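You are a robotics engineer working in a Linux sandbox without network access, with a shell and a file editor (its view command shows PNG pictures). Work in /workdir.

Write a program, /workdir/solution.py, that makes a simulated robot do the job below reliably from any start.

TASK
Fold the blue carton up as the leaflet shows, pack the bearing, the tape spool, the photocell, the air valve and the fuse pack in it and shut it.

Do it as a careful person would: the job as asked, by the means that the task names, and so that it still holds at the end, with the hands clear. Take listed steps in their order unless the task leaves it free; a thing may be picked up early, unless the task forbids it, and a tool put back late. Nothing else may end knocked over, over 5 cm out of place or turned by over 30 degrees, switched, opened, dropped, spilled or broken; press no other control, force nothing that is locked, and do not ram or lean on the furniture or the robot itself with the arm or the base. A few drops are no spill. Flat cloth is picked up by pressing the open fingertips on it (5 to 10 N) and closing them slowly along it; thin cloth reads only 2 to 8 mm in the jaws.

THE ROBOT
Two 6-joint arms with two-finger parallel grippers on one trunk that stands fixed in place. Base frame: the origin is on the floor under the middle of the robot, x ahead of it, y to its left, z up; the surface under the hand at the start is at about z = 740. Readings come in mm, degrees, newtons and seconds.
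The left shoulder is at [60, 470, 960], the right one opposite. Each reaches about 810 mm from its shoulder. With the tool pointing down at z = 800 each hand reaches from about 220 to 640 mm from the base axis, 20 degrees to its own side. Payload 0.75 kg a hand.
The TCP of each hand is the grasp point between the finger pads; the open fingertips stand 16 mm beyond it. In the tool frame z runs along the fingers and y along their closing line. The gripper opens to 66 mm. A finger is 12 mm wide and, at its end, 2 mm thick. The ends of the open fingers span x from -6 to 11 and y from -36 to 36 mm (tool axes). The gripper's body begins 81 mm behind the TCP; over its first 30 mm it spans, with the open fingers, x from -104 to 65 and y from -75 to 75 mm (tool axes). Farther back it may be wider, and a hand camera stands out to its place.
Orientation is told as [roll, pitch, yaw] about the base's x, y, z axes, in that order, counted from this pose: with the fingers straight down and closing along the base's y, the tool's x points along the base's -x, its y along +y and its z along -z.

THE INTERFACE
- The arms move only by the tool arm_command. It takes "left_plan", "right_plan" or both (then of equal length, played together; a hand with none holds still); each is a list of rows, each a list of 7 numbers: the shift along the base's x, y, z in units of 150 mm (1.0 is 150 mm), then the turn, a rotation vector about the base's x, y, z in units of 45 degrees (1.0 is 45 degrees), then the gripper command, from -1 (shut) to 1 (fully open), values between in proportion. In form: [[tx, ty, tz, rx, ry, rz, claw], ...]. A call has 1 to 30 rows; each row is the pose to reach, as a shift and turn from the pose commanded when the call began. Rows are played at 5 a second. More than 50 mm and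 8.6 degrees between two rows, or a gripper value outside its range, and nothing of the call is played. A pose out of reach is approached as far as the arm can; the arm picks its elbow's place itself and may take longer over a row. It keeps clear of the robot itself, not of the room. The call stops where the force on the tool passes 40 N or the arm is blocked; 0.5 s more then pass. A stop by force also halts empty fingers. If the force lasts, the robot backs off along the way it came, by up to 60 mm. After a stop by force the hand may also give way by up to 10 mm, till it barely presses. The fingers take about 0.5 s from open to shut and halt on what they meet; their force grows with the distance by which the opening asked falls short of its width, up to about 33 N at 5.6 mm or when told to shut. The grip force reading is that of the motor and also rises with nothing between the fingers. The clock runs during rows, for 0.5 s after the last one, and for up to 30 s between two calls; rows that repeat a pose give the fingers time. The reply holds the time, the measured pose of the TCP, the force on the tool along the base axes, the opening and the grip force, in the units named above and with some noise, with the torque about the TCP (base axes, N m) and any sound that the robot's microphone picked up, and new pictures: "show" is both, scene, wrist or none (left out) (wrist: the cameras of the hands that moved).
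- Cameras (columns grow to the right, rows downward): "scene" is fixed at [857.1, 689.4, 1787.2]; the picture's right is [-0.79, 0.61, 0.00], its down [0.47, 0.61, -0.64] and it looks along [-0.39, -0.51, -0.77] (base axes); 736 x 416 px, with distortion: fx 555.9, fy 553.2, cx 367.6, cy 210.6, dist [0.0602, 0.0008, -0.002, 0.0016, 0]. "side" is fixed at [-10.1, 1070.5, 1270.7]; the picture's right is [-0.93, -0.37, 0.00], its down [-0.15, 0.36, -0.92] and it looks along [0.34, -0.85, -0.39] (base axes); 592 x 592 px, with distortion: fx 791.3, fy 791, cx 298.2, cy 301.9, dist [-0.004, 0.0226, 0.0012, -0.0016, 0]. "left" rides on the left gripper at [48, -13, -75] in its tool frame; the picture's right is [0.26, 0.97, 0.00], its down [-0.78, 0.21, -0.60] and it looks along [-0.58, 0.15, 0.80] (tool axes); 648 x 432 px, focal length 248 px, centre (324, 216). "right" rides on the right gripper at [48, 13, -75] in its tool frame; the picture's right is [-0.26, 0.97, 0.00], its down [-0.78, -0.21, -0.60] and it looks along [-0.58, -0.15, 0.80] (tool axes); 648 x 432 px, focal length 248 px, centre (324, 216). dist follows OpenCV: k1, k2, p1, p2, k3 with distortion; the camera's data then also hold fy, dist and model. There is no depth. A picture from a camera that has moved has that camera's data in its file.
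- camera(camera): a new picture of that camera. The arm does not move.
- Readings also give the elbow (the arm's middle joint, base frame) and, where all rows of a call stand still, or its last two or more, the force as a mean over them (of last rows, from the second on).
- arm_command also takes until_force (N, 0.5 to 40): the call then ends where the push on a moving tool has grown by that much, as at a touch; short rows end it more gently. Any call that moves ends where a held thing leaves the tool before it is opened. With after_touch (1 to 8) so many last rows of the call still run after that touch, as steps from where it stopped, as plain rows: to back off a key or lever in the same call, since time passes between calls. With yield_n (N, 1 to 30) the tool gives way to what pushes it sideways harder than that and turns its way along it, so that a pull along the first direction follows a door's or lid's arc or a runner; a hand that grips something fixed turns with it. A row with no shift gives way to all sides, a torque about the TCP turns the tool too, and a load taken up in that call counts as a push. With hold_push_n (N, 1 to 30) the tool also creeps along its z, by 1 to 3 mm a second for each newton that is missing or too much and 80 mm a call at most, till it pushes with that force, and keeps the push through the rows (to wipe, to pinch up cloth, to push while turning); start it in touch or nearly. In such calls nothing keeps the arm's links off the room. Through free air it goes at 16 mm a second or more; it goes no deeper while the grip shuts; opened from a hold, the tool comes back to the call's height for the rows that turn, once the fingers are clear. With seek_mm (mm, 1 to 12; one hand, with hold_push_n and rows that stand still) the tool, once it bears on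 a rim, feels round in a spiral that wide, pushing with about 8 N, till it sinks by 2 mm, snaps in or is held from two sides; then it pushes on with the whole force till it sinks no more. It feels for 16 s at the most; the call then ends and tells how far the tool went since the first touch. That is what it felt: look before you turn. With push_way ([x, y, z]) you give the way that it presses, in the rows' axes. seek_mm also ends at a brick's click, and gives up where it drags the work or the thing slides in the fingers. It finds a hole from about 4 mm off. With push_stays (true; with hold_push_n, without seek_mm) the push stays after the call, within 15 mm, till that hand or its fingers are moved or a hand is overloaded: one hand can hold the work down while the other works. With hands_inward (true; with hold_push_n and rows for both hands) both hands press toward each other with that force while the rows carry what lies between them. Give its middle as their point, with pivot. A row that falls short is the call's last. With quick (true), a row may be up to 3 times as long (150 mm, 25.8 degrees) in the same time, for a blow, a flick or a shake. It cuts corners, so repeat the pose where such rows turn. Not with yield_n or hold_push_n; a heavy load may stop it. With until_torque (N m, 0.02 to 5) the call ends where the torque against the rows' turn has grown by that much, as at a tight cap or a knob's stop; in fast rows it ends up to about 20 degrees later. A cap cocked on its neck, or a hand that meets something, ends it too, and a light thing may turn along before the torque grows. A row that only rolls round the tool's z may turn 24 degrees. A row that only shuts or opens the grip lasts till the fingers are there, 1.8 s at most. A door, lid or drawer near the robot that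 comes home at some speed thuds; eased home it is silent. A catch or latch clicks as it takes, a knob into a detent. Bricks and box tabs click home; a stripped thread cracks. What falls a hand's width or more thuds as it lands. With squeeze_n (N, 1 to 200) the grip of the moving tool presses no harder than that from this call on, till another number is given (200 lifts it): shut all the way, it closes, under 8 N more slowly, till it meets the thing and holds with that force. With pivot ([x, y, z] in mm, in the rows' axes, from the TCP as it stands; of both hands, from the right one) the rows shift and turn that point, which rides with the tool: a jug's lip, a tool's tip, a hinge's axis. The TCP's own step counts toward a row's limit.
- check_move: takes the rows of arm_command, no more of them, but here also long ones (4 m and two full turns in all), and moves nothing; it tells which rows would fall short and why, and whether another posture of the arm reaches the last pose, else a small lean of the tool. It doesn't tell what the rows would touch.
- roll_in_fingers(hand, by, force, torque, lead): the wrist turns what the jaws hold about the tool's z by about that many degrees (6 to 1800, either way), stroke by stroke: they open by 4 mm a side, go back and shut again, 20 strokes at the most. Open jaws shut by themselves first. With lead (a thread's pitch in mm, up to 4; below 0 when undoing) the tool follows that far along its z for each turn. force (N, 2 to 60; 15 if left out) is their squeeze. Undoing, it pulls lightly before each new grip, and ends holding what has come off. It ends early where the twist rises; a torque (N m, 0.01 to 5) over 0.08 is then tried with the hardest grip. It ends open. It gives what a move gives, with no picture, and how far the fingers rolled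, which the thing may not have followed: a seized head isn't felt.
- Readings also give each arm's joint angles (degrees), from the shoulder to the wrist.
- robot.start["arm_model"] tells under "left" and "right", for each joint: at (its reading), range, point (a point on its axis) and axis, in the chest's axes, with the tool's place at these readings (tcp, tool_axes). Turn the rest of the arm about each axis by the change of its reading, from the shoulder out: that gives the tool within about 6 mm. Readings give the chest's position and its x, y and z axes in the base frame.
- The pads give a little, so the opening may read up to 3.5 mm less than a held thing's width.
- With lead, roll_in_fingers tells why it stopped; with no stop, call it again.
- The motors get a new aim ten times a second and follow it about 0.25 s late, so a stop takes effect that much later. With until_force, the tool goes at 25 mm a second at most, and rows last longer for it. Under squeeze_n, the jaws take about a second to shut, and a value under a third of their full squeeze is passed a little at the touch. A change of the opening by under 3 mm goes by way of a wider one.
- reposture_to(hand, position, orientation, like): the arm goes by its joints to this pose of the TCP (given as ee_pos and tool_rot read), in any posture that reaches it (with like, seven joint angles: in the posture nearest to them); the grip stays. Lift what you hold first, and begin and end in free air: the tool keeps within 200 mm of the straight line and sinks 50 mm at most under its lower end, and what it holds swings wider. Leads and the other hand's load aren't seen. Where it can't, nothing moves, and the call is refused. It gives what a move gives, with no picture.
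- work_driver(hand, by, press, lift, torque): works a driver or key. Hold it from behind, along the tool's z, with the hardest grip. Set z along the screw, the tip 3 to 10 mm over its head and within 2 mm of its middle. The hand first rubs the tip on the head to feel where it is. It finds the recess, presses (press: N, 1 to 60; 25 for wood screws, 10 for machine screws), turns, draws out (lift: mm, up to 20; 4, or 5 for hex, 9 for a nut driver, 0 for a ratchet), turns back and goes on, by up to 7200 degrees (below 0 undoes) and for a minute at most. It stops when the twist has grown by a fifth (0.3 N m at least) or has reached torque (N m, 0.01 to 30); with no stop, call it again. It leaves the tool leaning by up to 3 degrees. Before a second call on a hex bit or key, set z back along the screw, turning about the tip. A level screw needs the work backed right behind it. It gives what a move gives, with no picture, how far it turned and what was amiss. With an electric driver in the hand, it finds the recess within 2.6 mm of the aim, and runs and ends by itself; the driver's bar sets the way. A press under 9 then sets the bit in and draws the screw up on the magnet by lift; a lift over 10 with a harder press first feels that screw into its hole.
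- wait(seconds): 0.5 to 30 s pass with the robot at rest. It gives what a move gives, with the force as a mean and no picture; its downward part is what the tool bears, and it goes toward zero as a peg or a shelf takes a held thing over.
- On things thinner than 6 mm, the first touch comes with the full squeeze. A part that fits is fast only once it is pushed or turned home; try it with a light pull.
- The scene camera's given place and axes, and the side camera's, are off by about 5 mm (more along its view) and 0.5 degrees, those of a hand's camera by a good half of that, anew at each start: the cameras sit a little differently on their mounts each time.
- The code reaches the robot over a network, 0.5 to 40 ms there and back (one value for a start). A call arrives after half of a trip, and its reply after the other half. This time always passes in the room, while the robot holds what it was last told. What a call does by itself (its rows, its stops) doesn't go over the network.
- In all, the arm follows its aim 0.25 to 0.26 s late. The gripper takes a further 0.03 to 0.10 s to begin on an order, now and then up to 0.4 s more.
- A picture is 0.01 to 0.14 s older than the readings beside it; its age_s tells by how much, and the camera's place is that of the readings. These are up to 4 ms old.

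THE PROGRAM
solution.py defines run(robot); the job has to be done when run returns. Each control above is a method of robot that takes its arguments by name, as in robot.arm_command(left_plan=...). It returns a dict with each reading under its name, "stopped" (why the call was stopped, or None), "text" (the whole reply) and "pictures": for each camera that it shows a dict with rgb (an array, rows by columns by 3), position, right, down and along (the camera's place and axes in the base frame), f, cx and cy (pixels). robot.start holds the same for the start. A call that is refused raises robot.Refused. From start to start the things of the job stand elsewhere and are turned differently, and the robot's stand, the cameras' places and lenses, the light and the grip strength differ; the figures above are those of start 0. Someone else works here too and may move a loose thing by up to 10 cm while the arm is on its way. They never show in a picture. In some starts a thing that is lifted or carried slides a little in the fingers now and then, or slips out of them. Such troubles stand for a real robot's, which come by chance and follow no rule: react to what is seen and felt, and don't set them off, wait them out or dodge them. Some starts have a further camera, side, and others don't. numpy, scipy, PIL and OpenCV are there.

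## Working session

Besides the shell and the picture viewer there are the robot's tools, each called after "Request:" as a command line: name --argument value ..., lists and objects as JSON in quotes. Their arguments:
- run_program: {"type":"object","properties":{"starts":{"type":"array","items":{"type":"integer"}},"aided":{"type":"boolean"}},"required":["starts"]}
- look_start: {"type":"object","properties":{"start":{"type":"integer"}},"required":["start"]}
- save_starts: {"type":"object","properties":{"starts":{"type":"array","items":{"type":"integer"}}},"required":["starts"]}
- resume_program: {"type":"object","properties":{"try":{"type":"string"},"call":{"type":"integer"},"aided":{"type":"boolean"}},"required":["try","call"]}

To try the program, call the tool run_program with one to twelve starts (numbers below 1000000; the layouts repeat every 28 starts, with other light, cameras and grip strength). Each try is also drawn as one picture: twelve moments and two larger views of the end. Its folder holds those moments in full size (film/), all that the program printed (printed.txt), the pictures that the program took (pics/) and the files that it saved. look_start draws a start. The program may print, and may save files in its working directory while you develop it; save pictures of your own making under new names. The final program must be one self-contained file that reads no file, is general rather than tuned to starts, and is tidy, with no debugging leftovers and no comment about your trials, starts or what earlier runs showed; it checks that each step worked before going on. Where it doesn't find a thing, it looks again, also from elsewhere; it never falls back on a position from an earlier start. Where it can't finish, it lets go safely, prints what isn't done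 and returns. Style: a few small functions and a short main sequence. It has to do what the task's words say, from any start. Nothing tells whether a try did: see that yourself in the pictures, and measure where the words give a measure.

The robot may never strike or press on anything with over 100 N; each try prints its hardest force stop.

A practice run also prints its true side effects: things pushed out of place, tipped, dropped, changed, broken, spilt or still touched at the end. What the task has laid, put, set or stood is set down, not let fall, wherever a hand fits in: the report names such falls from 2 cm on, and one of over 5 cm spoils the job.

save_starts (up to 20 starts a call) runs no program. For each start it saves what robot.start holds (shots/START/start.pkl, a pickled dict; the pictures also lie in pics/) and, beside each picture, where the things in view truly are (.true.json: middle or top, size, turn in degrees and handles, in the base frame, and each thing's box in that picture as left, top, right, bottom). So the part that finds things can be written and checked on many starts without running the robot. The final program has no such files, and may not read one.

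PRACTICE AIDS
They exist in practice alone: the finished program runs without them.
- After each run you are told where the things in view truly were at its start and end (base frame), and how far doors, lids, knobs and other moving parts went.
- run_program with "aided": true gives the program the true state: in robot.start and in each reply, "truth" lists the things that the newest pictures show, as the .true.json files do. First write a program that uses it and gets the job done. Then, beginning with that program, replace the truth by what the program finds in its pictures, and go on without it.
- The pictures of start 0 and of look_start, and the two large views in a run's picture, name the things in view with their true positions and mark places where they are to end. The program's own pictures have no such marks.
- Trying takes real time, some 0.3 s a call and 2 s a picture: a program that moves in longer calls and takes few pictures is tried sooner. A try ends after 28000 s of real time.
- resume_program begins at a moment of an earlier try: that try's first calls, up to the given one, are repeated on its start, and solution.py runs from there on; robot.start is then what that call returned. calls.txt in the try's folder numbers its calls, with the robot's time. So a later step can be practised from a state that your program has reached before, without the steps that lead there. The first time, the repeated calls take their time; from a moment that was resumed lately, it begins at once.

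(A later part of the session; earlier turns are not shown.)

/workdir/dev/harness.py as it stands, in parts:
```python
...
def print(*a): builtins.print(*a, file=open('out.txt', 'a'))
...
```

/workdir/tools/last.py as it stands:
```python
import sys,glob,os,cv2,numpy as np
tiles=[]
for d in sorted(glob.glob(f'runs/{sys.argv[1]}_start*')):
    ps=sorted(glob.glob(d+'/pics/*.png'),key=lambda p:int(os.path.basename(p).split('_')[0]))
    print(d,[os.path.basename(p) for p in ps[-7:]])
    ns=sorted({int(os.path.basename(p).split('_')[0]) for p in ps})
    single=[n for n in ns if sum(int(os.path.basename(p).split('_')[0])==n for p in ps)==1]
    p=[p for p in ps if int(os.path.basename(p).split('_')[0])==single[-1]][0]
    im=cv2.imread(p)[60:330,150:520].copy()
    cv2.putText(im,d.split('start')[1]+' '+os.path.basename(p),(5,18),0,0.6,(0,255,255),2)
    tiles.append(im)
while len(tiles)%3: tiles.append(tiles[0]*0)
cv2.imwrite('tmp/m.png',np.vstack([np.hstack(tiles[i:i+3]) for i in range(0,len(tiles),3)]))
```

Request:
run_program --starts '[700,703,732,761,791,820]'

```text
start 700: the program ran to its end; ended at 713 s after 242 calls; force stops 0; side effects: none; picture: runs/116_start700/film.png
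truly, at the start (base frame, mm): blue carton middle [452.0, 33.0, 741.0], turned 154.0 degrees; bearing middle [345.0, 330.0, 749.0], turned 102.0 degrees; blue carton inside top [451.0, 32.0, 743.0], turned 154.0 degrees; tape spool middle [496.0, 269.0, 749.0], turned -50.0 degrees; photocell middle [323.0, 240.0, 749.0], turned 54.0 degrees; air valve middle [385.0, -416.0, 750.0], turned -107.0 degrees; fuse pack middle [590.0, -228.0, 749.0], turned 32.0 degrees; blue carton lid middle [360.0, -151.0, 741.0], turned to 0.0 degrees (shut 90.0, open 0.0); blue carton right lid wing middle [259.0, -105.0, 741.0], turned to 0.0 degrees (shut 90.0, open 0.0); blue carton lid flap middle [317.0, -237.0, 741.0], turned to 0.0 degrees (shut 90.0, open 0.0); blue carton right front ear middle [392.0, 183.0, 741.0], turned to -0.0 degrees (shut 90.0, open 0.0); blue carton back wall middle [405.0, -61.0, 741.0], turned to -0.0 degrees (shut 90.0, open 0.0); blue carton right back ear middle [297.0, -7.0, 741.0], turned to 0.0 degrees (shut 90.0, open 0.0); blue carton left lid wing middle [457.0, -203.0, 741.0], turned to 0.0 degrees (shut 90.0, open 0.0); blue carton right side middle [344.0, 87.0, 741.0], turned to 0.0 degrees (shut 90.0, open 0.0); blue carton front wall middle [499.0, 128.0, 741.0], turned to -0.0 degrees (shut 90.0, open 0.0)
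truly, at the end (base frame, mm): blue carton middle [402.0, 79.0, 741.0], turned 180.0 degrees; bearing middle [405.0, 101.0, 752.0], turned -51.0 degrees; blue carton inside top [402.0, 77.0, 743.0], turned 180.0 degrees; tape spool middle [458.0, 96.0, 752.0], turned -40.0 degrees; photocell middle [347.0, 113.0, 752.0], turned 92.0 degrees; air valve middle [443.0, 42.0, 753.0], turned 1.0 degrees; fuse pack middle [357.0, 44.0, 752.0], turned 179.0 degrees; blue carton wall top middle [403.0, 158.0, 789.0], turned to 93.3 degrees (shut 90.0, open 0.0); blue carton front wall middle [403.0, 161.0, 766.0], turned to 89.4 degrees (shut 90.0, open 0.0); blue carton inner wall middle [403.0, 154.0, 766.0], turned to 85.8 degrees (shut 90.0, open 0.0); blue carton lid flap middle [403.0, 149.0, 764.0], turned to 85.1 degrees (shut 90.0, open 0.0); blue carton right front ear middle [335.0, 158.0, 766.0], turned to 89.6 degrees (shut 90.0, open 0.0); blue carton left front ear middle [470.0, 157.0, 766.0], turned to 89.6 degrees (shut 90.0, open 0.0); blue carton lid middle [402.0, 72.0, 787.0], turned to 94.6 degrees (shut 90.0, open 0.0); blue carton right side middle [306.0, 79.0, 766.0], turned to 89.7 degrees (shut 90.0, open 0.0); blue carton right lid wing middle [310.0, 75.0, 768.0], turned to 88.6 degrees (shut 90.0, open 0.0)
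truly, parts that move: blue carton lid turns from 90 (shut) to 0 (open) degrees: 0 at the start, -0.4 to 95 on the way, 94.6 at the end; blue carton right lid wing turns from 90 (shut) to 0 (open) degrees: 0 at the start, 0 to 172 on the way, 88.6 at the end; blue carton lid flap turns from 90 (shut) to 0 (open) degrees: 0 at the start, -0.1 to 130.5 on the way, 85.1 at the end; blue carton right front ear turns from 90 (shut) to 0 (open) degrees: -0 at the start, -78.9 to 169.9 on the way, 89.6 at the end; blue carton back wall turns from 90 (shut) to 0 (open) degrees: -0 at the start, -2.4 to 90.6 on the way, 88.2 at the end; blue carton right back ear turns from 90 (shut) to 0 (open) degrees: 0 at the start, -78.8 to 172 on the way, 90.1 at the end; blue carton left lid wing turns from 90 (shut) to 0 (open) degrees: 0 at the start, 0 to 172 on the way, 90.1 at the end; blue carton right side turns from 90 (shut) to 0 (open) degrees: 0 at the start, 0 to 161.4 on the way, 89.7 at the end
The carton is packed and shut.

start 703: the program ran to its end; ended at 679 s after 229 calls; force stops 0; side effects: none; picture: runs/116_start703/film.png
truly, at the start (base frame, mm): blue carton middle [396.0, 20.0, 741.0], turned 173.0 degrees; bearing middle [374.0, 360.0, 749.0], turned -137.0 degrees; blue carton inside top [396.0, 19.0, 743.0], turned 173.0 degrees; tape spool middle [529.0, 282.0, 749.0], turned 66.0 degrees; photocell middle [266.0, 235.0, 749.0], turned -103.0 degrees; air valve middle [468.0, -368.0, 750.0], turned -5.0 degrees; fuse pack middle [299.0, -407.0, 749.0], turned -82.0 degrees; blue carton back wall middle [383.0, -85.0, 741.0], turned to -0.0 degrees (shut 90.0, open 0.0); blue carton right back ear middle [263.0, -68.0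, 741.0], turned to 0.0 degrees (shut 90.0, open 0.0); blue carton lid middle [370.0, -184.0, 741.0], turned to 0.0 degrees (shut 90.0, open 0.0); blue carton right lid wing middle [260.0, -173.0, 741.0], turned to 0.0 degrees (shut 90.0, open 0.0); blue carton right side middle [277.0, 36.0, 741.0], turned to 0.0 degrees (shut 90.0, open 0.0); blue carton left back ear middle [502.0, -100.0, 741.0], turned to 0.0 degrees (shut 90.0, open 0.0); blue carton inner wall middle [417.0, 179.0, 741.0], turned to 0.0 degrees (shut 90.0, open 0.0); blue carton left lid wing middle [479.0, -202.0, 741.0], turned to 0.0 degrees (shut 90.0, open 0.0); blue carton wall top middle [414.0, 152.0, 741.0], turned to -0.0 degrees (shut 90.0, open 0.0)
truly, at the end (base frame, mm): blue carton middle [396.0, 82.0, 741.0], turned -179.0 degrees; bearing middle [398.0, 105.0, 752.0], turned 63.0 degrees; blue carton inside top [396.0, 80.0, 743.0], turned -179.0 degrees; tape spool middle [449.0, 102.0, 752.0], turned 74.0 degrees; photocell middle [341.0, 115.0, 752.0], turned 90.0 degrees; air valve middle [438.0, 42.0, 753.0], turned 179.0 degrees; fuse pack middle [357.0, 48.0, 752.0], turned 0.0 degrees; blue carton wall top middle [395.0, 160.0, 789.0], turned to 94.5 degrees (shut 90.0, open 0.0); blue carton front wall middle [395.0, 163.0, 766.0], turned to 89.4 degrees (shut 90.0, open 0.0); blue carton inner wall middle [395.0, 156.0, 765.0], turned to 84.6 degrees (shut 90.0, open 0.0); blue carton lid flap middle [395.0, 152.0, 765.0], turned to 85.5 degrees (shut 90.0, open 0.0); blue carton right front ear middle [328.0, 159.0, 766.0], turned to 89.6 degrees (shut 90.0, open 0.0); blue carton left front ear middle [462.0, 161.0, 766.0], turned to 89.6 degrees (shut 90.0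, open 0.0); blue carton lid middle [397.0, 75.0, 787.0], turned to 94.2 degrees (shut 90.0, open 0.0); blue carton right side middle [300.0, 80.0, 766.0], turned to 89.7 degrees (shut 90.0, open 0.0); blue carton right lid wing middle [304.0, 76.0, 769.0], turned to 89.9 degrees (shut 90.0, open 0.0)
truly, parts that move: blue carton back wall turns from 90 (shut) to 0 (open) degrees: -0 at the start, -2.4 to 90.6 on the way, 88.5 at the end; blue carton right back ear turns from 90 (shut) to 0 (open) degrees: 0 at the start, -76.5 to 172 on the way, 90.1 at the end; blue carton lid turns from 90 (shut) to 0 (open) degrees: 0 at the start, -0.2 to 94.9 on the way, 94.2 at the end; blue carton right lid wing turns from 90 (shut) to 0 (open) degrees: 0 at the start, 0 to 172 on the way, 89.9 at the end; blue carton right side turns from 90 (shut) to 0 (open) degrees: 0 at the start, 0 to 161 on the way, 89.7 at the end; blue carton left back ear turns from 90 (shut) to 0 (open) degrees: 0 at the start, -50.5 to 171.5 on the way, 90.1 at the end; blue carton inner wall turns from 90 (shut) to 0 (open) degrees: 0 at the start, 0 to 110.2 on the way, 84.6 at the end; blue carton left lid wing turns from 90 (shut) to 0 (open) degrees: 0 at the start, 0 to 172 on the way, 89.9 at the end
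The carton is packed and shut.

start 732: the program ran to its end; ended at 730 s after 247 calls; force stops 0; side effects: none; picture: runs/116_start732/film.png
truly, at the start (base frame, mm): blue carton middle [401.0, 98.0, 741.0], turned 163.0 degrees; bearing middle [708.0, 277.0, 749.0], turned -125.0 degrees; blue carton inside top [400.0, 96.0, 743.0], turned 163.0 degrees; tape spool middle [293.0, 454.0, 749.0], turned -105.0 degrees; photocell middle [347.0, 334.0, 749.0], turned -14.0 degrees; air valve middle [329.0, -356.0, 750.0], turned -23.0 degrees; fuse pack middle [429.0, -330.0, 749.0], turned 23.0 degrees; blue carton lid middle [339.0, -99.0, 741.0], turned to 0.0 degrees (shut 90.0, open 0.0); blue carton back wall middle [369.0, -3.0, 741.0], turned to -0.0 degrees (shut 90.0, open 0.0); blue carton right lid wing middle [233.0, -70.0, 741.0], turned to 0.0 degrees (shut 90.0, open 0.0); blue carton left lid wing middle [444.0, -135.0, 741.0], turned to 0.0 degrees (shut 90.0, open 0.0); blue carton lid flap middle [311.0, -191.0, 741.0], turned to 0.0 degrees (shut 90.0, open 0.0); blue carton right back ear middle [254.0, 33.0, 741.0], turned to 0.0 degrees (shut 90.0, open 0.0); blue carton left back ear middle [484.0, -39.0, 741.0], turned to 0.0 degrees (shut 90.0, open 0.0); blue carton right side middle [285.0, 133.0, 741.0], turned to 0.0 degrees (shut 90.0, open 0.0); blue carton right front ear middle [317.0, 236.0, 741.0], turned to -0.0 degrees (shut 90.0, open 0.0)
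truly, at the end (base frame, mm): blue carton middle [405.0, 76.0, 741.0], turned -176.0 degrees; blue carton inside top [405.0, 75.0, 743.0], turned -176.0 degrees; tape spool middle [457.0, 99.0, 752.0], turned 67.0 degrees; photocell middle [349.0, 110.0, 752.0], turned 94.0 degrees; air valve middle [445.0, 39.0, 753.0], turned -176.0 degrees; fuse pack middle [361.0, 39.0, 752.0], turned -177.0 degrees; blue carton wall top middle [399.0, 155.0, 789.0], turned to 93.8 degrees (shut 90.0, open 0.0); blue carton front wall middle [399.0, 158.0, 766.0], turned to 89.4 degrees (shut 90.0, open 0.0); blue carton inner wall middle [400.0, 151.0, 765.0], turned to 85.3 degrees (shut 90.0, open 0.0); blue carton lid flap middle [400.0, 146.0, 765.0], turned to 85.5 degrees (shut 90.0, open 0.0); blue carton right front ear middle [332.0, 150.0, 766.0], turned to 89.6 degrees (shut 90.0, open 0.0); blue carton left front ear middle [467.0, 159.0, 766.0], turned to 89.6 degrees (shut 90.0, open 0.0); blue carton lid middle [405.0, 69.0, 787.0], turned to 94.1 degrees (shut 90.0, open 0.0); blue carton right side middle [308.0, 70.0, 766.0], turned to 89.7 degrees (shut 90.0, open 0.0); blue carton right lid wing middle [313.0, 66.0, 769.0], turned to 89.6 degrees (shut 90.0, open 0.0); blue carton left side middle [501.0, 83.0, 766.0], turned to 89.7 degrees (shut 90.0, open 0.0)
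truly, parts that move: blue carton lid turns from 90 (shut) to 0 (open) degrees: 0 at the start, -0.4 to 94.3 on the way, 94.1 at the end; blue carton back wall turns from 90 (shut) to 0 (open) degrees: -0 at the start, -2.5 to 90.5 on the way, 88.8 at the end; blue carton right lid wing turns from 90 (shut) to 0 (open) degrees: 0 at the start, 0 to 172 on the way, 89.6 at the end; blue carton left lid wing turns from 90 (shut) to 0 (open) degrees: 0 at the start, 0 to 172 on the way, 89.2 at the end; blue carton lid flap turns from 90 (shut) to 0 (open) degrees: 0 at the start, 0 to 131.6 on the way, 85.5 at the end; blue carton right back ear turns from 90 (shut) to 0 (open) degrees: 0 at the start, -76.5 to 172 on the way, 90.1 at the end; blue carton left back ear turns from 90 (shut) to 0 (open) degrees: 0 at the start, -54.1 to 169.3 on the way, 90 at the end; blue carton right side turns from 90 (shut) to 0 (open) degrees: 0 at the start, 0 to 160.8 on the way, 89.7 at the end
The carton is packed and shut.

start 761: the program ran to its end; ended at 705 s after 234 calls; force stops 0; side effects: none; picture: runs/116_start761/film.png
truly, at the start (base frame, mm): blue carton middle [385.0, 78.0, 741.0], turned 147.0 degrees; bearing middle [342.0, 374.0, 749.0], turned -149.0 degrees; blue carton inside top [384.0, 77.0, 743.0], turned 147.0 degrees; tape spool middle [549.0, 392.0, 749.0], turned 70.0 degrees; photocell middle [337.0, 493.0, 749.0], turned 39.0 degrees; air valve middle [487.0, -238.0, 750.0], turned 108.0 degrees; fuse pack middle [607.0, -320.0, 749.0], turned 77.0 degrees; blue carton inner wall middle [473.0, 212.0, 741.0], turned to 0.0 degrees (shut 90.0, open 0.0); blue carton right front ear middle [343.0, 234.0, 741.0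], turned to -0.0 degrees (shut 90.0, open 0.0); blue carton wall top middle [458.0, 190.0, 741.0], turned to -0.0 degrees (shut 90.0, open 0.0); blue carton front wall middle [443.0, 167.0, 741.0], turned to -0.0 degrees (shut 90.0, open 0.0); blue carton back wall middle [327.0, -10.0, 741.0], turned to -0.0 degrees (shut 90.0, open 0.0); blue carton left back ear middle [428.0, -76.0, 741.0], turned to 0.0 degrees (shut 90.0, open 0.0); blue carton lid middle [272.0, -94.0, 741.0], turned to 0.0 degrees (shut 90.0, open 0.0); blue carton left lid wing middle [363.0, -157.0, 741.0], turned to 0.0 degrees (shut 90.0, open 0.0); blue carton left side middle [486.0, 12.0, 741.0], turned to 0.0 degrees (shut 90.0, open 0.0)
truly, at the end (base frame, mm): blue carton middle [394.0, 82.0, 741.0], turned -179.0 degrees; bearing middle [400.0, 104.0, 752.0], turned 48.0 degrees; blue carton inside top [394.0, 80.0, 743.0], turned -179.0 degrees; tape spool middle [454.0, 102.0, 752.0], turned 66.0 degrees; photocell middle [341.0, 114.0, 752.0], turned 91.0 degrees; air valve middle [434.0, 42.0, 753.0], turned 1.0 degrees; fuse pack middle [355.0, 42.0, 752.0], turned 2.0 degrees; blue carton wall top middle [393.0, 160.0, 789.0], turned to 94.0 degrees (shut 90.0, open 0.0); blue carton front wall middle [393.0, 164.0, 766.0], turned to 89.4 degrees (shut 90.0, open 0.0); blue carton inner wall middle [393.0, 157.0, 765.0], turned to 85.1 degrees (shut 90.0, open 0.0); blue carton lid flap middle [393.0, 152.0, 763.0], turned to 84.7 degrees (shut 90.0, open 0.0); blue carton right front ear middle [325.0, 159.0, 766.0], turned to 89.6 degrees (shut 90.0, open 0.0); blue carton left front ear middle [460.0, 162.0, 766.0], turned to 89.6 degrees (shut 90.0, open 0.0); blue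 carton lid middle [394.0, 75.0, 786.0], turned to 94.9 degrees (shut 90.0, open 0.0); blue carton right side middle [298.0, 80.0, 766.0], turned to 89.7 degrees (shut 90.0, open 0.0); blue carton right lid wing middle [302.0, 75.0, 768.0], turned to 89.2 degrees (shut 90.0, open 0.0)
truly, parts that move: blue carton inner wall turns from 90 (shut) to 0 (open) degrees: 0 at the start, 0 to 109.7 on the way, 85.1 at the end; blue carton right front ear turns from 90 (shut) to 0 (open) degrees: -0 at the start, -78.3 to 169.5 on the way, 89.6 at the end; blue carton wall top turns from 90 (shut) to 0 (open) degrees: -0 at the start, -0.1 to 94.7 on the way, 94 at the end; blue carton front wall turns from 90 (shut) to 0 (open) degrees: -0 at the start, -0.1 to 90 on the way, 89.4 at the end; blue carton back wall turns from 90 (shut) to 0 (open) degrees: -0 at the start, -2.3 to 90.6 on the way, 87.5 at the end; blue carton left back ear turns from 90 (shut) to 0 (open) degrees: 0 at the start, -53.6 to 172 on the way, 89.4 at the end; blue carton lid turns from 90 (shut) to 0 (open) degrees: 0 at the start, -0.4 to 95 on the way, 94.9 at the end; blue carton left lid wing turns from 90 (shut) to 0 (open) degrees: 0 at the start, 0 to 172 on the way, 90.1 at the end
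The carton is packed and shut.

start 791: the program ran to its end; ended at 716 s after 241 calls; force stops 0; side effects: none; picture: runs/116_start791/film.png
truly, at the start (base frame, mm): blue carton middle [405.0, 77.0, 741.0], turned 161.0 degrees; bearing middle [276.0, 414.0, 749.0], turned -132.0 degrees; blue carton inside top [404.0, 75.0, 743.0], turned 161.0 degrees; tape spool middle [662.0, 292.0, 749.0], turned -60.0 degrees; photocell middle [340.0, 316.0, 749.0], turned 9.0 degrees; air valve middle [319.0, -375.0, 750.0], turned 166.0 degrees; fuse pack middle [563.0, -306.0, 749.0], turned -47.0 degrees; blue carton lid middle [337.0, -118.0, 741.0], turned to 0.0 degrees (shut 90.0, open 0.0); blue carton back wall middle [370.0, -23.0, 741.0], turned to -0.0 degrees (shut 90.0, open 0.0); blue carton lid flap middle [305.0, -209.0, 741.0], turned to 0.0 degrees (shut 90.0, open 0.0); blue carton right lid wing middle [231.0, -84.0, 741.0], turned to 0.0 degrees (shut 90.0, open 0.0); blue carton left lid wing middle [440.0, -158.0, 741.0], turned to 0.0 degrees (shut 90.0, open 0.0); blue carton right front ear middle [327.0, 218.0, 741.0], turned to -0.0 degrees (shut 90.0, open 0.0); blue carton front wall middle [440.0, 176.0, 741.0], turned to -0.0 degrees (shut 90.0, open 0.0); blue carton wall top middle [449.0, 202.0, 741.0], turned to -0.0 degrees (shut 90.0, open 0.0); blue carton inner wall middle [458.0, 228.0, 741.0], turned to 0.0 degrees (shut 90.0, open 0.0)
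truly, at the end (base frame, mm): blue carton middle [411.0, 83.0, 741.0], turned -180.0 degrees; bearing middle [414.0, 104.0, 752.0], turned 60.0 degrees; blue carton inside top [411.0, 81.0, 743.0], turned -180.0 degrees; tape spool middle [469.0, 99.0, 752.0], turned -76.0 degrees; photocell middle [358.0, 115.0, 752.0], turned 89.0 degrees; air valve middle [449.0, 42.0, 753.0], turned 1.0 degrees; fuse pack middle [369.0, 49.0, 752.0], turned -179.0 degrees; blue carton wall top middle [410.0, 161.0, 789.0], turned to 93.4 degrees (shut 90.0, open 0.0); blue carton front wall middle [410.0, 164.0, 766.0], turned to 89.4 degrees (shut 90.0, open 0.0); blue carton inner wall middle [410.0, 157.0, 766.0], turned to 85.7 degrees (shut 90.0, open 0.0); blue carton lid flap middle [410.0, 153.0, 763.0], turned to 84.9 degrees (shut 90.0, open 0.0); blue carton right front ear middle [343.0, 161.0, 766.0], turned to 89.6 degrees (shut 90.0, open 0.0); blue carton left front ear middle [478.0, 161.0, 766.0], turned to 89.6 degrees (shut 90.0, open 0.0); blue carton lid middle [411.0, 76.0, 786.0], turned to 94.8 degrees (shut 90.0, open 0.0); blue carton right side middle [314.0, 82.0, 766.0], turned to 89.6 degrees (shut 90.0, open 0.0); blue carton right lid wing middle [318.0, 77.0, 768.0], turned to 89.1 degrees (shut 90.0, open 0.0)
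truly, parts that move: blue carton lid turns from 90 (shut) to 0 (open) degrees: 0 at the start, -0.4 to 94.8 on the way, 94.8 at the end; blue carton back wall turns from 90 (shut) to 0 (open) degrees: -0 at the start, -2.3 to 90.6 on the way, 87.9 at the end; blue carton lid flap turns from 90 (shut) to 0 (open) degrees: 0 at the start, -0.1 to 135.5 on the way, 84.9 at the end; blue carton right lid wing turns from 90 (shut) to 0 (open) degrees: 0 at the start, 0 to 172 on the way, 89.1 at the end; blue carton left lid wing turns from 90 (shut) to 0 (open) degrees: 0 at the start, 0 to 172 on the way, 90.1 at the end; blue carton right front ear turns from 90 (shut) to 0 (open) degrees: -0 at the start, -78.4 to 170.1 on the way, 89.6 at the end; blue carton front wall turns from 90 (shut) to 0 (open) degrees: -0 at the start, -0.1 to 90.5 on the way, 89.4 at the end; blue carton wall top turns from 90 (shut) to 0 (open) degrees: -0 at the start, -0.1 to 94.3 on the way, 93.4 at the end
The carton is packed and shut.

start 820: the program ran to its end; ended at 702 s after 238 calls; force stops 0; side effects: none; picture: runs/116_start820/film.png
truly, at the start (base frame, mm): blue carton middle [462.0, 4.0, 741.0], turned 167.0 degrees; bearing middle [310.0, 318.0, 749.0], turned -162.0 degrees; blue carton inside top [462.0, 3.0, 743.0], turned 167.0 degrees; tape spool middle [392.0, 268.0, 749.0], turned 166.0 degrees; photocell middle [677.0, 280.0, 749.0], turned 93.0 degrees; air valve middle [406.0, -379.0, 750.0], turned 75.0 degrees; fuse pack middle [498.0, -388.0, 749.0], turned -138.0 degrees; blue carton right front ear middle [370.0, 137.0, 741.0], turned to -0.0 degrees (shut 90.0, open 0.0); blue carton inner wall middle [499.0, 160.0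, 741.0], turned to 0.0 degrees (shut 90.0, open 0.0); blue carton wall top middle [493.0, 134.0, 741.0], turned to -0.0 degrees (shut 90.0, open 0.0); blue carton front wall middle [487.0, 107.0, 741.0], turned to -0.0 degrees (shut 90.0, open 0.0); blue carton right side middle [345.0, 32.0, 741.0], turned to 0.0 degrees (shut 90.0, open 0.0); blue carton right back ear middle [321.0, -70.0, 741.0], turned to 0.0 degrees (shut 90.0, open 0.0); blue carton right lid wing middle [306.0, -174.0, 741.0], turned to 0.0 degrees (shut 90.0, open 0.0); blue carton left front ear middle [604.0, 81.0, 741.0], turned to -0.0 degrees (shut 90.0, open 0.0); blue carton back wall middle [438.0, -99.0, 741.0], turned to -0.0 degrees (shut 90.0, open 0.0)
truly, at the end (base frame, mm): blue carton middle [403.0, 81.0, 741.0], turned -178.0 degrees; bearing middle [400.0, 107.0, 752.0], turned 52.0 degrees; blue carton inside top [403.0, 79.0, 743.0], turned -178.0 degrees; tape spool middle [458.0, 103.0, 752.0], turned 5.0 degrees; photocell middle [349.0, 106.0, 752.0], turned -87.0 degrees; air valve middle [446.0, 44.0, 753.0], turned -177.0 degrees; fuse pack middle [370.0, 49.0, 752.0], turned 2.0 degrees; blue carton wall top middle [400.0, 159.0, 789.0], turned to 93.2 degrees (shut 90.0, open 0.0); blue carton front wall middle [400.0, 163.0, 766.0], turned to 89.4 degrees (shut 90.0, open 0.0); blue carton inner wall middle [400.0, 156.0, 766.0], turned to 85.9 degrees (shut 90.0, open 0.0); blue carton lid flap middle [400.0, 151.0, 763.0], turned to 84.7 degrees (shut 90.0, open 0.0); blue carton right front ear middle [333.0, 157.0, 765.0], turned to 89.6 degrees (shut 90.0, open 0.0); blue carton left front ear middle [467.0, 162.0, 766.0], turned to 89.6 degrees (shut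 90.0, open 0.0); blue carton lid middle [403.0, 74.0, 786.0], turned to 94.9 degrees (shut 90.0, open 0.0); blue carton right side middle [307.0, 77.0, 766.0], turned to 91.0 degrees (shut 90.0, open 0.0); blue carton right lid wing middle [311.0, 73.0, 768.0], turned to 89.3 degrees (shut 90.0, open 0.0)
truly, parts that move: blue carton right front ear turns from 90 (shut) to 0 (open) degrees: -0 at the start, -78.8 to 170.6 on the way, 89.6 at the end; blue carton inner wall turns from 90 (shut) to 0 (open) degrees: 0 at the start, -0.1 to 101.7 on the way, 85.9 at the end; blue carton wall top turns from 90 (shut) to 0 (open) degrees: -0 at the start, -0.1 to 94.8 on the way, 93.2 at the end; blue carton front wall turns from 90 (shut) to 0 (open) degrees: -0 at the start, -0.1 to 90.5 on the way, 89.4 at the end; blue carton right side turns from 90 (shut) to 0 (open) degrees: 0 at the start, 0 to 161.1 on the way, 91 at the end; blue carton right back ear turns from 90 (shut) to 0 (open) degrees: 0 at the start, -78 to 172 on the way, 90.1 at the end; blue carton right lid wing turns from 90 (shut) to 0 (open) degrees: 0 at the start, 0 to 172 on the way, 89.3 at the end; blue carton left front ear turns from 90 (shut) to 0 (open) degrees: -0 at the start, -61 to 165.3 on the way, 89.6 at the end
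The carton is packed and shut.
```

```bash
cd /workdir && python3 tools/last.py 116 >/dev/null; python3 -c "print([s%28 for s in (1410,1440,1469,1498,1527,1556)])"
```

```text
[10, 12, 13, 14, 15, 16]
```

View /workdir/tmp/m.png

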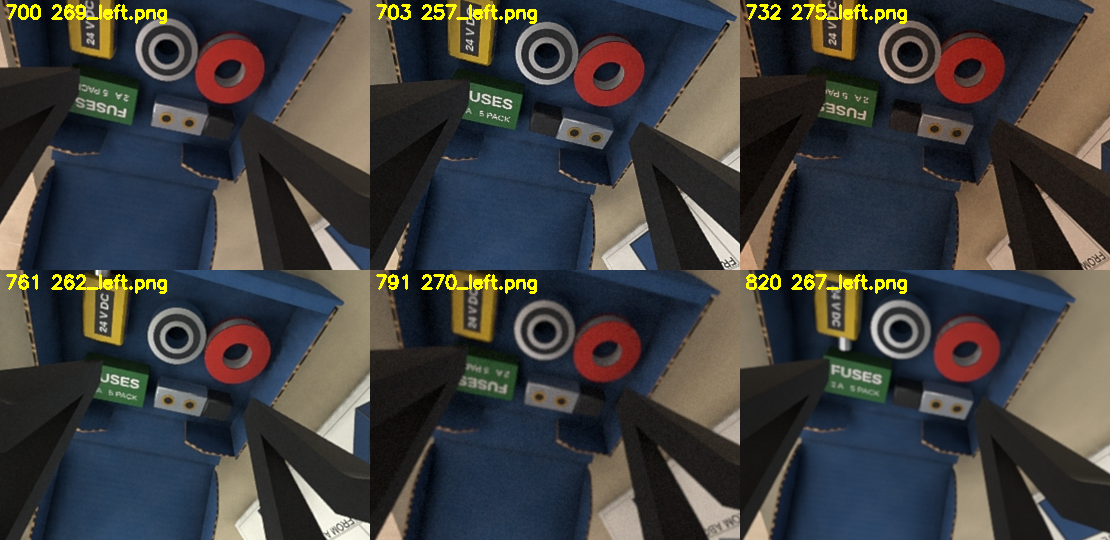

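Request:
run_program --starts '[1410,1440,1469,1498,1527,1556]'

```text
start 1410: the program ran to its end; ended at 697 s after 236 calls; force stops 0; side effects: none; picture: runs/117_start1410/film.png
truly, at the start (base frame, mm): blue carton middle [436.0, -68.0, 741.0], turned -165.0 degrees; bearing middle [372.0, 333.0, 749.0], turned 23.0 degrees; blue carton inside top [436.0, -69.0, 743.0], turned -165.0 degrees; tape spool middle [530.0, 277.0, 749.0], turned 35.0 degrees; photocell middle [524.0, 192.0, 749.0], turned -17.0 degrees; air valve middle [373.0, -436.0, 750.0], turned 42.0 degrees; fuse pack middle [296.0, -416.0, 749.0], turned 92.0 degrees; blue carton right side middle [319.0, -98.0, 741.0], turned to 0.0 degrees (shut 90.0, open 0.0); blue carton right back ear middle [346.0, -200.0, 741.0], turned to 0.0 degrees (shut 90.0, open 0.0); blue carton back wall middle [463.0, -170.0, 741.0], turned to -0.0 degrees (shut 90.0, open 0.0); blue carton right front ear middle [292.0, 5.0, 741.0], turned to -0.0 degrees (shut 90.0, open 0.0); blue carton right lid wing middle [382.0, -298.0, 741.0], turned to 0.0 degrees (shut 90.0, open 0.0); blue carton inner wall middle [395.0, 87.0, 741.0], turned to 0.0 degrees (shut 90.0, open 0.0); blue carton front wall middle [409.0, 35.0, 741.0], turned to -0.0 degrees (shut 90.0, open 0.0); blue carton wall top middle [402.0, 61.0, 741.0], turned to -0.0 degrees (shut 90.0, open 0.0); blue carton lid middle [488.0, -267.0, 741.0], turned to 0.0 degrees (shut 90.0, open 0.0)
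truly, at the end (base frame, mm): blue carton middle [401.0, 76.0, 741.0], turned -176.0 degrees; bearing middle [400.0, 98.0, 752.0], turned -132.0 degrees; blue carton inside top [401.0, 74.0, 743.0], turned -176.0 degrees; tape spool middle [456.0, 99.0, 752.0], turned 46.0 degrees; photocell middle [345.0, 96.0, 752.0], turned -85.0 degrees; air valve middle [444.0, 42.0, 753.0], turned -177.0 degrees; fuse pack middle [364.0, 40.0, 752.0], turned -177.0 degrees; blue carton wall top middle [396.0, 154.0, 789.0], turned to 91.6 degrees (shut 90.0, open 0.0); blue carton front wall middle [396.0, 158.0, 766.0], turned to 89.4 degrees (shut 90.0, open 0.0); blue carton inner wall middle [396.0, 151.0, 766.0], turned to 87.6 degrees (shut 90.0, open 0.0); blue carton lid flap middle [396.0, 146.0, 763.0], turned to 84.8 degrees (shut 90.0, open 0.0); blue carton right front ear middle [329.0, 150.0, 766.0], turned to 89.6 degrees (shut 90.0, open 0.0); blue carton left front ear middle [463.0, 159.0, 766.0], turned to 89.6 degrees (shut 90.0, open 0.0); blue carton lid middle [402.0, 69.0, 786.0], turned to 94.9 degrees (shut 90.0, open 0.0); blue carton right side middle [305.0, 69.0, 766.0], turned to 89.7 degrees (shut 90.0, open 0.0); blue carton right lid wing middle [310.0, 65.0, 768.0], turned to 89.3 degrees (shut 90.0, open 0.0)
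truly, parts that move: blue carton right side turns from 90 (shut) to 0 (open) degrees: 0 at the start, -0.1 to 160.8 on the way, 89.7 at the end; blue carton right back ear turns from 90 (shut) to 0 (open) degrees: 0 at the start, -76.2 to 172 on the way, 89.4 at the end; blue carton back wall turns from 90 (shut) to 0 (open) degrees: -0 at the start, -2.3 to 90.6 on the way, 87.5 at the end; blue carton right front ear turns from 90 (shut) to 0 (open) degrees: -0 at the start, -78 to 170.1 on the way, 89.6 at the end; blue carton right lid wing turns from 90 (shut) to 0 (open) degrees: 0 at the start, 0 to 172 on the way, 89.3 at the end; blue carton inner wall turns from 90 (shut) to 0 (open) degrees: 0 at the start, 0 to 110.6 on the way, 87.6 at the end; blue carton front wall turns from 90 (shut) to 0 (open) degrees: -0 at the start, -0.1 to 90.5 on the way, 89.4 at the end; blue carton wall top turns from 90 (shut) to 0 (open) degrees: -0 at the start, -0 to 94.8 on the way, 91.6 at the end
The carton is packed and shut.

start 1440: the program ran to its end; ended at 711 s after 242 calls; force stops 0; side effects: none; picture: runs/117_start1440/film.png
truly, at the start (base frame, mm): blue carton middle [407.0, 11.0, 741.0], turned -162.0 degrees; bearing middle [335.0, 276.0, 749.0], turned -167.0 degrees; blue carton inside top [408.0, 9.0, 743.0], turned -162.0 degrees; tape spool middle [584.0, 220.0, 749.0], turned -113.0 degrees; photocell middle [422.0, 342.0, 749.0], turned 141.0 degrees; air valve middle [397.0, -412.0, 750.0], turned 75.0 degrees; fuse pack middle [319.0, -324.0, 749.0], turned -107.0 degrees; blue carton right back ear middle [326.0, -127.0, 741.0], turned to 0.0 degrees (shut 90.0, open 0.0); blue carton right side middle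 [293.0, -27.0, 741.0], turned to 0.0 degrees (shut 90.0, open 0.0); blue carton right lid wing middle [368.0, -223.0, 741.0], turned to 0.0 degrees (shut 90.0, open 0.0); blue carton back wall middle [441.0, -90.0, 741.0], turned to -0.0 degrees (shut 90.0, open 0.0); blue carton lid middle [472.0, -185.0, 741.0], turned to 0.0 degrees (shut 90.0, open 0.0); blue carton inner wall middle [357.0, 162.0, 741.0], turned to 0.0 degrees (shut 90.0, open 0.0); blue carton wall top middle [365.0, 137.0, 741.0], turned to -0.0 degrees (shut 90.0, open 0.0); blue carton front wall middle [374.0, 111.0, 741.0], turned to -0.0 degrees (shut 90.0, open 0.0); blue carton right front ear middle [259.0, 75.0, 741.0], turned to -0.0 degrees (shut 90.0, open 0.0)
truly, at the end (base frame, mm): blue carton middle [405.0, 82.0, 741.0], turned -178.0 degrees; bearing middle [405.0, 107.0, 752.0], turned 47.0 degrees; blue carton inside top [405.0, 80.0, 743.0], turned -178.0 degrees; tape spool middle [462.0, 104.0, 752.0], turned 55.0 degrees; photocell middle [349.0, 98.0, 752.0], turned -92.0 degrees; air valve middle [445.0, 44.0, 753.0], turned -178.0 degrees; fuse pack middle [364.0, 44.0, 752.0], turned 2.0 degrees; blue carton wall top middle [402.0, 160.0, 789.0], turned to 94.3 degrees (shut 90.0, open 0.0); blue carton front wall middle [402.0, 164.0, 766.0], turned to 89.4 degrees (shut 90.0, open 0.0); blue carton inner wall middle [402.0, 156.0, 765.0], turned to 84.8 degrees (shut 90.0, open 0.0); blue carton lid flap middle [402.0, 152.0, 763.0], turned to 84.7 degrees (shut 90.0, open 0.0); blue carton right front ear middle [335.0, 157.0, 766.0], turned to 89.6 degrees (shut 90.0, open 0.0); blue carton left front ear middle [469.0, 163.0, 766.0], turned to 89.6 degrees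 (shut 90.0, open 0.0); blue carton lid middle [406.0, 75.0, 786.0], turned to 94.9 degrees (shut 90.0, open 0.0); blue carton right side middle [309.0, 78.0, 766.0], turned to 89.7 degrees (shut 90.0, open 0.0); blue carton right lid wing middle [313.0, 73.0, 768.0], turned to 88.4 degrees (shut 90.0, open 0.0)
truly, parts that move: blue carton right back ear turns from 90 (shut) to 0 (open) degrees: 0 at the start, -77.4 to 172 on the way, 89.4 at the end; blue carton right side turns from 90 (shut) to 0 (open) degrees: 0 at the start, 0 to 160.8 on the way, 89.7 at the end; blue carton right lid wing turns from 90 (shut) to 0 (open) degrees: 0 at the start, 0 to 172 on the way, 88.4 at the end; blue carton back wall turns from 90 (shut) to 0 (open) degrees: -0 at the start, -2.3 to 90.6 on the way, 87.5 at the end; blue carton lid turns from 90 (shut) to 0 (open) degrees: 0 at the start, -0.4 to 95 on the way, 94.9 at the end; blue carton inner wall turns from 90 (shut) to 0 (open) degrees: 0 at the start, 0 to 109.2 on the way, 84.8 at the end; blue carton wall top turns from 90 (shut) to 0 (open) degrees: -0 at the start, -0 to 94.9 on the way, 94.3 at the end; blue carton front wall turns from 90 (shut) to 0 (open) degrees: -0 at the start, -0.1 to 90.5 on the way, 89.4 at the end
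The carton is packed and shut.

start 1469: the program ran to its end; ended at 822 s after 271 calls; force stops 1, the hardest at 40 N; side effects: none; picture: runs/117_start1469/film.png
truly, at the start (base frame, mm): blue carton middle [410.0, 84.0, 741.0], turned -165.0 degrees; bearing middle [324.0, 394.0, 749.0], turned 119.0 degrees; blue carton inside top [411.0, 82.0, 743.0], turned -165.0 degrees; tape spool middle [503.0, 351.0, 749.0], turned -20.0 degrees; photocell middle [654.0, 186.0, 749.0], turned 3.0 degrees; air valve middle [378.0, -344.0, 750.0], turned 74.0 degrees; fuse pack middle [476.0, -331.0, 749.0], turned -36.0 degrees; blue carton right lid wing middle [360.0, -147.0, 741.0], turned to 0.0 degrees (shut 90.0, open 0.0); blue carton right back ear middle [322.0, -50.0, 741.0], turned to 0.0 degrees (shut 90.0, open 0.0); blue carton left front ear middle [498.0, 220.0, 741.0], turned to -0.0 degrees (shut 90.0, open 0.0); blue carton inner wall middle [368.0, 238.0, 741.0], turned to 0.0 degrees (shut 90.0, open 0.0); blue carton wall top middle [375.0, 212.0, 741.0], turned to -0.0 degrees (shut 90.0, open 0.0); blue carton front wall middle [382.0, 186.0, 741.0], turned to -0.0 degrees (shut 90.0, open 0.0); blue carton lid middle [465.0, -115.0, 741.0], turned to 0.0 degrees (shut 90.0, open 0.0); blue carton back wall middle [438.0, -18.0, 741.0], turned to -0.0 degrees (shut 90.0, open 0.0); blue carton right side middle [294.0, 52.0, 741.0], turned to 0.0 degrees (shut 90.0, open 0.0)
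truly, at the end (base frame, mm): blue carton middle [388.0, 85.0, 741.0], turned -175.0 degrees; bearing middle [392.0, 110.0, 752.0], turned -41.0 degrees; blue carton inside top [388.0, 84.0, 743.0], turned -175.0 degrees; tape spool middle [442.0, 106.0, 752.0], turned -16.0 degrees; photocell middle [332.0, 116.0, 752.0], turned 96.0 degrees; air valve middle [430.0, 50.0, 753.0], turned -175.0 degrees; fuse pack middle [348.0, 49.0, 752.0], turned -176.0 degrees; blue carton wall top middle [382.0, 164.0, 789.0], turned to 92.0 degrees (shut 90.0, open 0.0); blue carton front wall middle [381.0, 167.0, 766.0], turned to 89.4 degrees (shut 90.0, open 0.0); blue carton inner wall middle [382.0, 160.0, 766.0], turned to 87.1 degrees (shut 90.0, open 0.0); blue carton lid flap middle [382.0, 155.0, 763.0], turned to 84.7 degrees (shut 90.0, open 0.0); blue carton right front ear middle [314.0, 158.0, 766.0], turned to 89.6 degrees (shut 90.0, open 0.0); blue carton left front ear middle [449.0, 169.0, 766.0], turned to 89.6 degrees (shut 90.0, open 0.0); blue carton lid middle [388.0, 78.0, 786.0], turned to 94.9 degrees (shut 90.0, open 0.0); blue carton right side middle [291.0, 78.0, 766.0], turned to 89.7 degrees (shut 90.0, open 0.0); blue carton right lid wing middle [296.0, 73.0, 768.0], turned to 88.9 degrees (shut 90.0, open 0.0)
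truly, parts that move: blue carton right lid wing turns from 90 (shut) to 0 (open) degrees: 0 at the start, 0 to 172 on the way, 88.9 at the end; blue carton right back ear turns from 90 (shut) to 0 (open) degrees: 0 at the start, -78.4 to 172 on the way, 90.6 at the end; blue carton left front ear turns from 90 (shut) to 0 (open) degrees: -0 at the start, -60 to 164.2 on the way, 89.6 at the end; blue carton inner wall turns from 90 (shut) to 0 (open) degrees: 0 at the start, 0 to 109.9 on the way, 87.1 at the end; blue carton wall top turns from 90 (shut) to 0 (open) degrees: -0 at the start, -0.1 to 93.8 on the way, 92 at the end; blue carton front wall turns from 90 (shut) to 0 (open) degrees: -0 at the start, -0.1 to 90.4 on the way, 89.4 at the end; blue carton lid turns from 90 (shut) to 0 (open) degrees: 0 at the start, -0.5 to 95 on the way, 94.9 at the end; blue carton back wall turns from 90 (shut) to 0 (open) degrees: -0 at the start, -2.3 to 90.6 on the way, 87.5 at the end
Could not pack the photocell: stopped in row 3 (left hand): the force on the tool passed its limit at 40 N (the readings are from after the stop); the commanded pose is now the measured one
The carton is packed and shut.

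start 1498: the program ran to its end; ended at 701 s after 237 calls; force stops 0; side effects: none; picture: runs/117_start1498/film.png
truly, at the start (base frame, mm): blue carton middle [369.0, -33.0, 741.0], turned 177.0 degrees; bearing middle [382.0, 374.0, 749.0], turned -162.0 degrees; blue carton inside top [369.0, -35.0, 743.0], turned 177.0 degrees; tape spool middle [342.0, 263.0, 749.0], turned -51.0 degrees; photocell middle [462.0, 315.0, 749.0], turned 74.0 degrees; air valve middle [354.0, -375.0, 750.0], turned 6.0 degrees; fuse pack middle [545.0, -319.0, 749.0], turned 67.0 degrees; blue carton back wall middle [364.0, -139.0, 741.0], turned to -0.0 degrees (shut 90.0, open 0.0); blue carton lid middle [359.0, -239.0, 741.0], turned to 0.0 degrees (shut 90.0, open 0.0); blue carton left lid wing middle [469.0, -248.0, 741.0], turned to 0.0 degrees (shut 90.0, open 0.0); blue carton left back ear middle [484.0, -144.0, 741.0], turned to 0.0 degrees (shut 90.0, open 0.0); blue carton right lid wing middle [249.0, -237.0, 741.0], turned to 0.0 degrees (shut 90.0, open 0.0); blue carton inner wall middle [376.0, 127.0, 741.0], turned to 0.0 degrees (shut 90.0, open 0.0); blue carton right back ear middle [244.0, -133.0, 741.0], turned to 0.0 degrees (shut 90.0, open 0.0); blue carton wall top middle [375.0, 100.0, 741.0], turned to -0.0 degrees (shut 90.0, open 0.0); blue carton lid flap middle [355.0, -335.0, 741.0], turned to 0.0 degrees (shut 90.0, open 0.0)
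truly, at the end (base frame, mm): blue carton middle [401.0, 84.0, 741.0], turned -180.0 degrees; bearing middle [404.0, 106.0, 752.0], turned 35.0 degrees; blue carton inside top [401.0, 82.0, 743.0], turned -180.0 degrees; tape spool middle [455.0, 102.0, 752.0], turned 151.0 degrees; photocell middle [346.0, 106.0, 752.0], turned -90.0 degrees; air valve middle [442.0, 47.0, 753.0], turned 179.0 degrees; fuse pack middle [360.0, 47.0, 752.0], turned -179.0 degrees; blue carton wall top middle [400.0, 162.0, 789.0], turned to 93.8 degrees (shut 90.0, open 0.0); blue carton front wall middle [400.0, 165.0, 766.0], turned to 89.4 degrees (shut 90.0, open 0.0); blue carton inner wall middle [400.0, 158.0, 765.0], turned to 85.4 degrees (shut 90.0, open 0.0); blue carton lid flap middle [400.0, 154.0, 765.0], turned to 85.3 degrees (shut 90.0, open 0.0); blue carton right front ear middle [333.0, 162.0, 766.0], turned to 89.6 degrees (shut 90.0, open 0.0); blue carton left front ear middle [468.0, 162.0, 766.0], turned to 89.6 degrees (shut 90.0, open 0.0); blue carton lid middle [401.0, 76.0, 787.0], turned to 94.4 degrees (shut 90.0, open 0.0); blue carton right side middle [304.0, 83.0, 766.0], turned to 89.7 degrees (shut 90.0, open 0.0); blue carton right lid wing middle [309.0, 78.0, 768.0], turned to 89.2 degrees (shut 90.0, open 0.0)
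truly, parts that move: blue carton back wall turns from 90 (shut) to 0 (open) degrees: -0 at the start, -2.3 to 90.6 on the way, 89 at the end; blue carton lid turns from 90 (shut) to 0 (open) degrees: 0 at the start, -0.2 to 94.4 on the way, 94.4 at the end; blue carton left lid wing turns from 90 (shut) to 0 (open) degrees: 0 at the start, -0.1 to 172 on the way, 89.9 at the end; blue carton left back ear turns from 90 (shut) to 0 (open) degrees: 0 at the start, -50.1 to 172 on the way, 90.1 at the end; blue carton right lid wing turns from 90 (shut) to 0 (open) degrees: 0 at the start, 0 to 172 on the way, 89.2 at the end; blue carton inner wall turns from 90 (shut) to 0 (open) degrees: 0 at the start, -0.1 to 110.1 on the way, 85.4 at the end; blue carton right back ear turns from 90 (shut) to 0 (open) degrees: 0 at the start, -77.1 to 172 on the way, 90.1 at the end; blue carton wall top turns from 90 (shut) to 0 (open) degrees: -0 at the start, -0.1 to 94.9 on the way, 93.8 at the end
The carton is packed and shut.

start 1527: the program ran to its end; ended at 709 s after 236 calls; force stops 0; side effects: none; picture: runs/117_start1527/film.png
truly, at the start (base frame, mm): blue carton middle [400.0, 68.0, 741.0], turned -179.0 degrees; bearing middle [329.0, 313.0, 749.0], turned 91.0 degrees; blue carton inside top [400.0, 66.0, 743.0], turned -179.0 degrees; tape spool middle [480.0, 408.0, 749.0], turned -31.0 degrees; photocell middle [482.0, 323.0, 749.0], turned 8.0 degrees; air valve middle [335.0, -335.0, 750.0], turned 25.0 degrees; fuse pack middle [492.0, -426.0, 749.0], turned -14.0 degrees; blue carton right lid wing middle [291.0, -142.0, 741.0], turned to 0.0 degrees (shut 90.0, open 0.0); blue carton lid middle [402.0, -138.0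, 741.0], turned to 0.0 degrees (shut 90.0, open 0.0); blue carton back wall middle [401.0, -38.0, 741.0], turned to -0.0 degrees (shut 90.0, open 0.0); blue carton right back ear middle [281.0, -38.0, 741.0], turned to 0.0 degrees (shut 90.0, open 0.0); blue carton lid flap middle [403.0, -234.0, 741.0], turned to 0.0 degrees (shut 90.0, open 0.0); blue carton wall top middle [399.0, 201.0, 741.0], turned to -0.0 degrees (shut 90.0, open 0.0); blue carton front wall middle [399.0, 174.0, 741.0], turned to -0.0 degrees (shut 90.0, open 0.0); blue carton inner wall middle [399.0, 228.0, 741.0], turned to 0.0 degrees (shut 90.0, open 0.0); blue carton right side middle [279.0, 67.0, 741.0], turned to 0.0 degrees (shut 90.0, open 0.0)
truly, at the end (base frame, mm): blue carton middle [403.0, 92.0, 741.0], turned -176.0 degrees; bearing middle [403.0, 114.0, 752.0], turned -56.0 degrees; blue carton inside top [403.0, 90.0, 743.0], turned -176.0 degrees; tape spool middle [456.0, 114.0, 752.0], turned 147.0 degrees; photocell middle [348.0, 109.0, 752.0], turned -88.0 degrees; air valve middle [448.0, 56.0, 753.0], turned -175.0 degrees; fuse pack middle [365.0, 52.0, 752.0], turned -176.0 degrees; blue carton wall top middle [398.0, 170.0, 789.0], turned to 94.2 degrees (shut 90.0, open 0.0); blue carton front wall middle [398.0, 173.0, 766.0], turned to 89.4 degrees (shut 90.0, open 0.0); blue carton inner wall middle [398.0, 166.0, 765.0], turned to 84.9 degrees (shut 90.0, open 0.0); blue carton lid flap middle [398.0, 162.0, 763.0], turned to 84.7 degrees (shut 90.0, open 0.0); blue carton right front ear middle [331.0, 165.0, 766.0], turned to 89.6 degrees (shut 90.0, open 0.0); blue carton left front ear middle [465.0, 175.0, 766.0], turned to 89.6 degrees (shut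 90.0, open 0.0); blue carton lid middle [404.0, 85.0, 786.0], turned to 94.9 degrees (shut 90.0, open 0.0); blue carton right side middle [307.0, 85.0, 766.0], turned to 89.7 degrees (shut 90.0, open 0.0); blue carton right lid wing middle [312.0, 81.0, 768.0], turned to 89.3 degrees (shut 90.0, open 0.0)
truly, parts that move: blue carton right lid wing turns from 90 (shut) to 0 (open) degrees: 0 at the start, 0 to 172 on the way, 89.3 at the end; blue carton lid turns from 90 (shut) to 0 (open) degrees: 0 at the start, -0.3 to 95 on the way, 94.9 at the end; blue carton back wall turns from 90 (shut) to 0 (open) degrees: -0 at the start, -2.4 to 90.6 on the way, 87.5 at the end; blue carton right back ear turns from 90 (shut) to 0 (open) degrees: 0 at the start, -77.5 to 172 on the way, 90.1 at the end; blue carton lid flap turns from 90 (shut) to 0 (open) degrees: 0 at the start, -0.1 to 135.8 on the way, 84.7 at the end; blue carton wall top turns from 90 (shut) to 0 (open) degrees: -0 at the start, -0 to 95 on the way, 94.2 at the end; blue carton front wall turns from 90 (shut) to 0 (open) degrees: -0 at the start, -0 to 90.5 on the way, 89.4 at the end; blue carton inner wall turns from 90 (shut) to 0 (open) degrees: 0 at the start, 0 to 110.1 on the way, 84.9 at the end
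The carton is packed and shut.

start 1556: the program ran to its end; ended at 704 s after 234 calls; force stops 0; side effects: none; picture: runs/117_start1556/film.png
truly, at the start (base frame, mm): blue carton middle [404.0, -19.0, 741.0], turned 175.0 degrees; bearing middle [454.0, 412.0, 749.0], turned 69.0 degrees; blue carton inside top [403.0, -20.0, 743.0], turned 175.0 degrees; tape spool middle [376.0, 376.0, 749.0], turned 105.0 degrees; photocell middle [452.0, 229.0, 749.0], turned -120.0 degrees; air valve middle [552.0, -436.0, 750.0], turned 103.0 degrees; fuse pack middle [392.0, -421.0, 749.0], turned -19.0 degrees; blue carton right back ear middle [275.0, -114.0, 741.0], turned to 0.0 degrees (shut 90.0, open 0.0); blue carton inner wall middle [416.0, 141.0, 741.0], turned to 0.0 degrees (shut 90.0, open 0.0); blue carton back wall middle [395.0, -124.0, 741.0], turned to -0.0 degrees (shut 90.0, open 0.0); blue carton wall top middle [414.0, 114.0, 741.0], turned to -0.0 degrees (shut 90.0, open 0.0); blue carton right lid wing middle [277.0, -219.0, 741.0], turned to 0.0 degrees (shut 90.0, open 0.0); blue carton right front ear middle [292.0, 98.0, 741.0], turned to -0.0 degrees (shut 90.0, open 0.0); blue carton front wall middle [412.0, 87.0, 741.0], turned to -0.0 degrees (shut 90.0, open 0.0); blue carton lid middle [387.0, -224.0, 741.0], turned to 0.0 degrees (shut 90.0, open 0.0); blue carton right side middle [283.0, -9.0, 741.0], turned to 0.0 degrees (shut 90.0, open 0.0)
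truly, at the end (base frame, mm): blue carton middle [395.0, 78.0, 741.0], turned -175.0 degrees; bearing middle [389.0, 98.0, 752.0], turned -100.0 degrees; blue carton inside top [395.0, 76.0, 743.0], turned -175.0 degrees; tape spool middle [448.0, 101.0, 752.0], turned -69.0 degrees; photocell middle [338.0, 106.0, 752.0], turned 95.0 degrees; air valve middle [440.0, 40.0, 753.0], turned -176.0 degrees; fuse pack middle [358.0, 37.0, 752.0], turned -175.0 degrees; blue carton wall top middle [388.0, 156.0, 789.0], turned to 93.7 degrees (shut 90.0, open 0.0); blue carton front wall middle [388.0, 159.0, 766.0], turned to 89.4 degrees (shut 90.0, open 0.0); blue carton inner wall middle [388.0, 152.0, 765.0], turned to 85.5 degrees (shut 90.0, open 0.0); blue carton lid flap middle [389.0, 147.0, 763.0], turned to 84.7 degrees (shut 90.0, open 0.0); blue carton right front ear middle [321.0, 150.0, 765.0], turned to 89.6 degrees (shut 90.0, open 0.0); blue carton left front ear middle [455.0, 161.0, 766.0], turned to 89.6 degrees (shut 90.0, open 0.0); blue carton lid middle [395.0, 70.0, 786.0], turned to 94.9 degrees (shut 90.0, open 0.0); blue carton right side middle [299.0, 69.0, 766.0], turned to 90.2 degrees (shut 90.0, open 0.0); blue carton right lid wing middle [303.0, 65.0, 768.0], turned to 88.0 degrees (shut 90.0, open 0.0)
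truly, parts that move: blue carton right back ear turns from 90 (shut) to 0 (open) degrees: 0 at the start, -78.8 to 172 on the way, 90.1 at the end; blue carton inner wall turns from 90 (shut) to 0 (open) degrees: 0 at the start, 0 to 111 on the way, 85.5 at the end; blue carton back wall turns from 90 (shut) to 0 (open) degrees: -0 at the start, -2.3 to 90.6 on the way, 88.1 at the end; blue carton wall top turns from 90 (shut) to 0 (open) degrees: -0 at the start, -0.1 to 94.9 on the way, 93.7 at the end; blue carton right lid wing turns from 90 (shut) to 0 (open) degrees: 0 at the start, 0 to 172 on the way, 88 at the end; blue carton right front ear turns from 90 (shut) to 0 (open) degrees: -0 at the start, -78.9 to 169.8 on the way, 89.6 at the end; blue carton front wall turns from 90 (shut) to 0 (open) degrees: -0 at the start, -0.1 to 90.5 on the way, 89.4 at the end; blue carton lid turns from 90 (shut) to 0 (open) degrees: 0 at the start, -0.4 to 94.9 on the way, 94.9 at the end
The carton is packed and shut.
```

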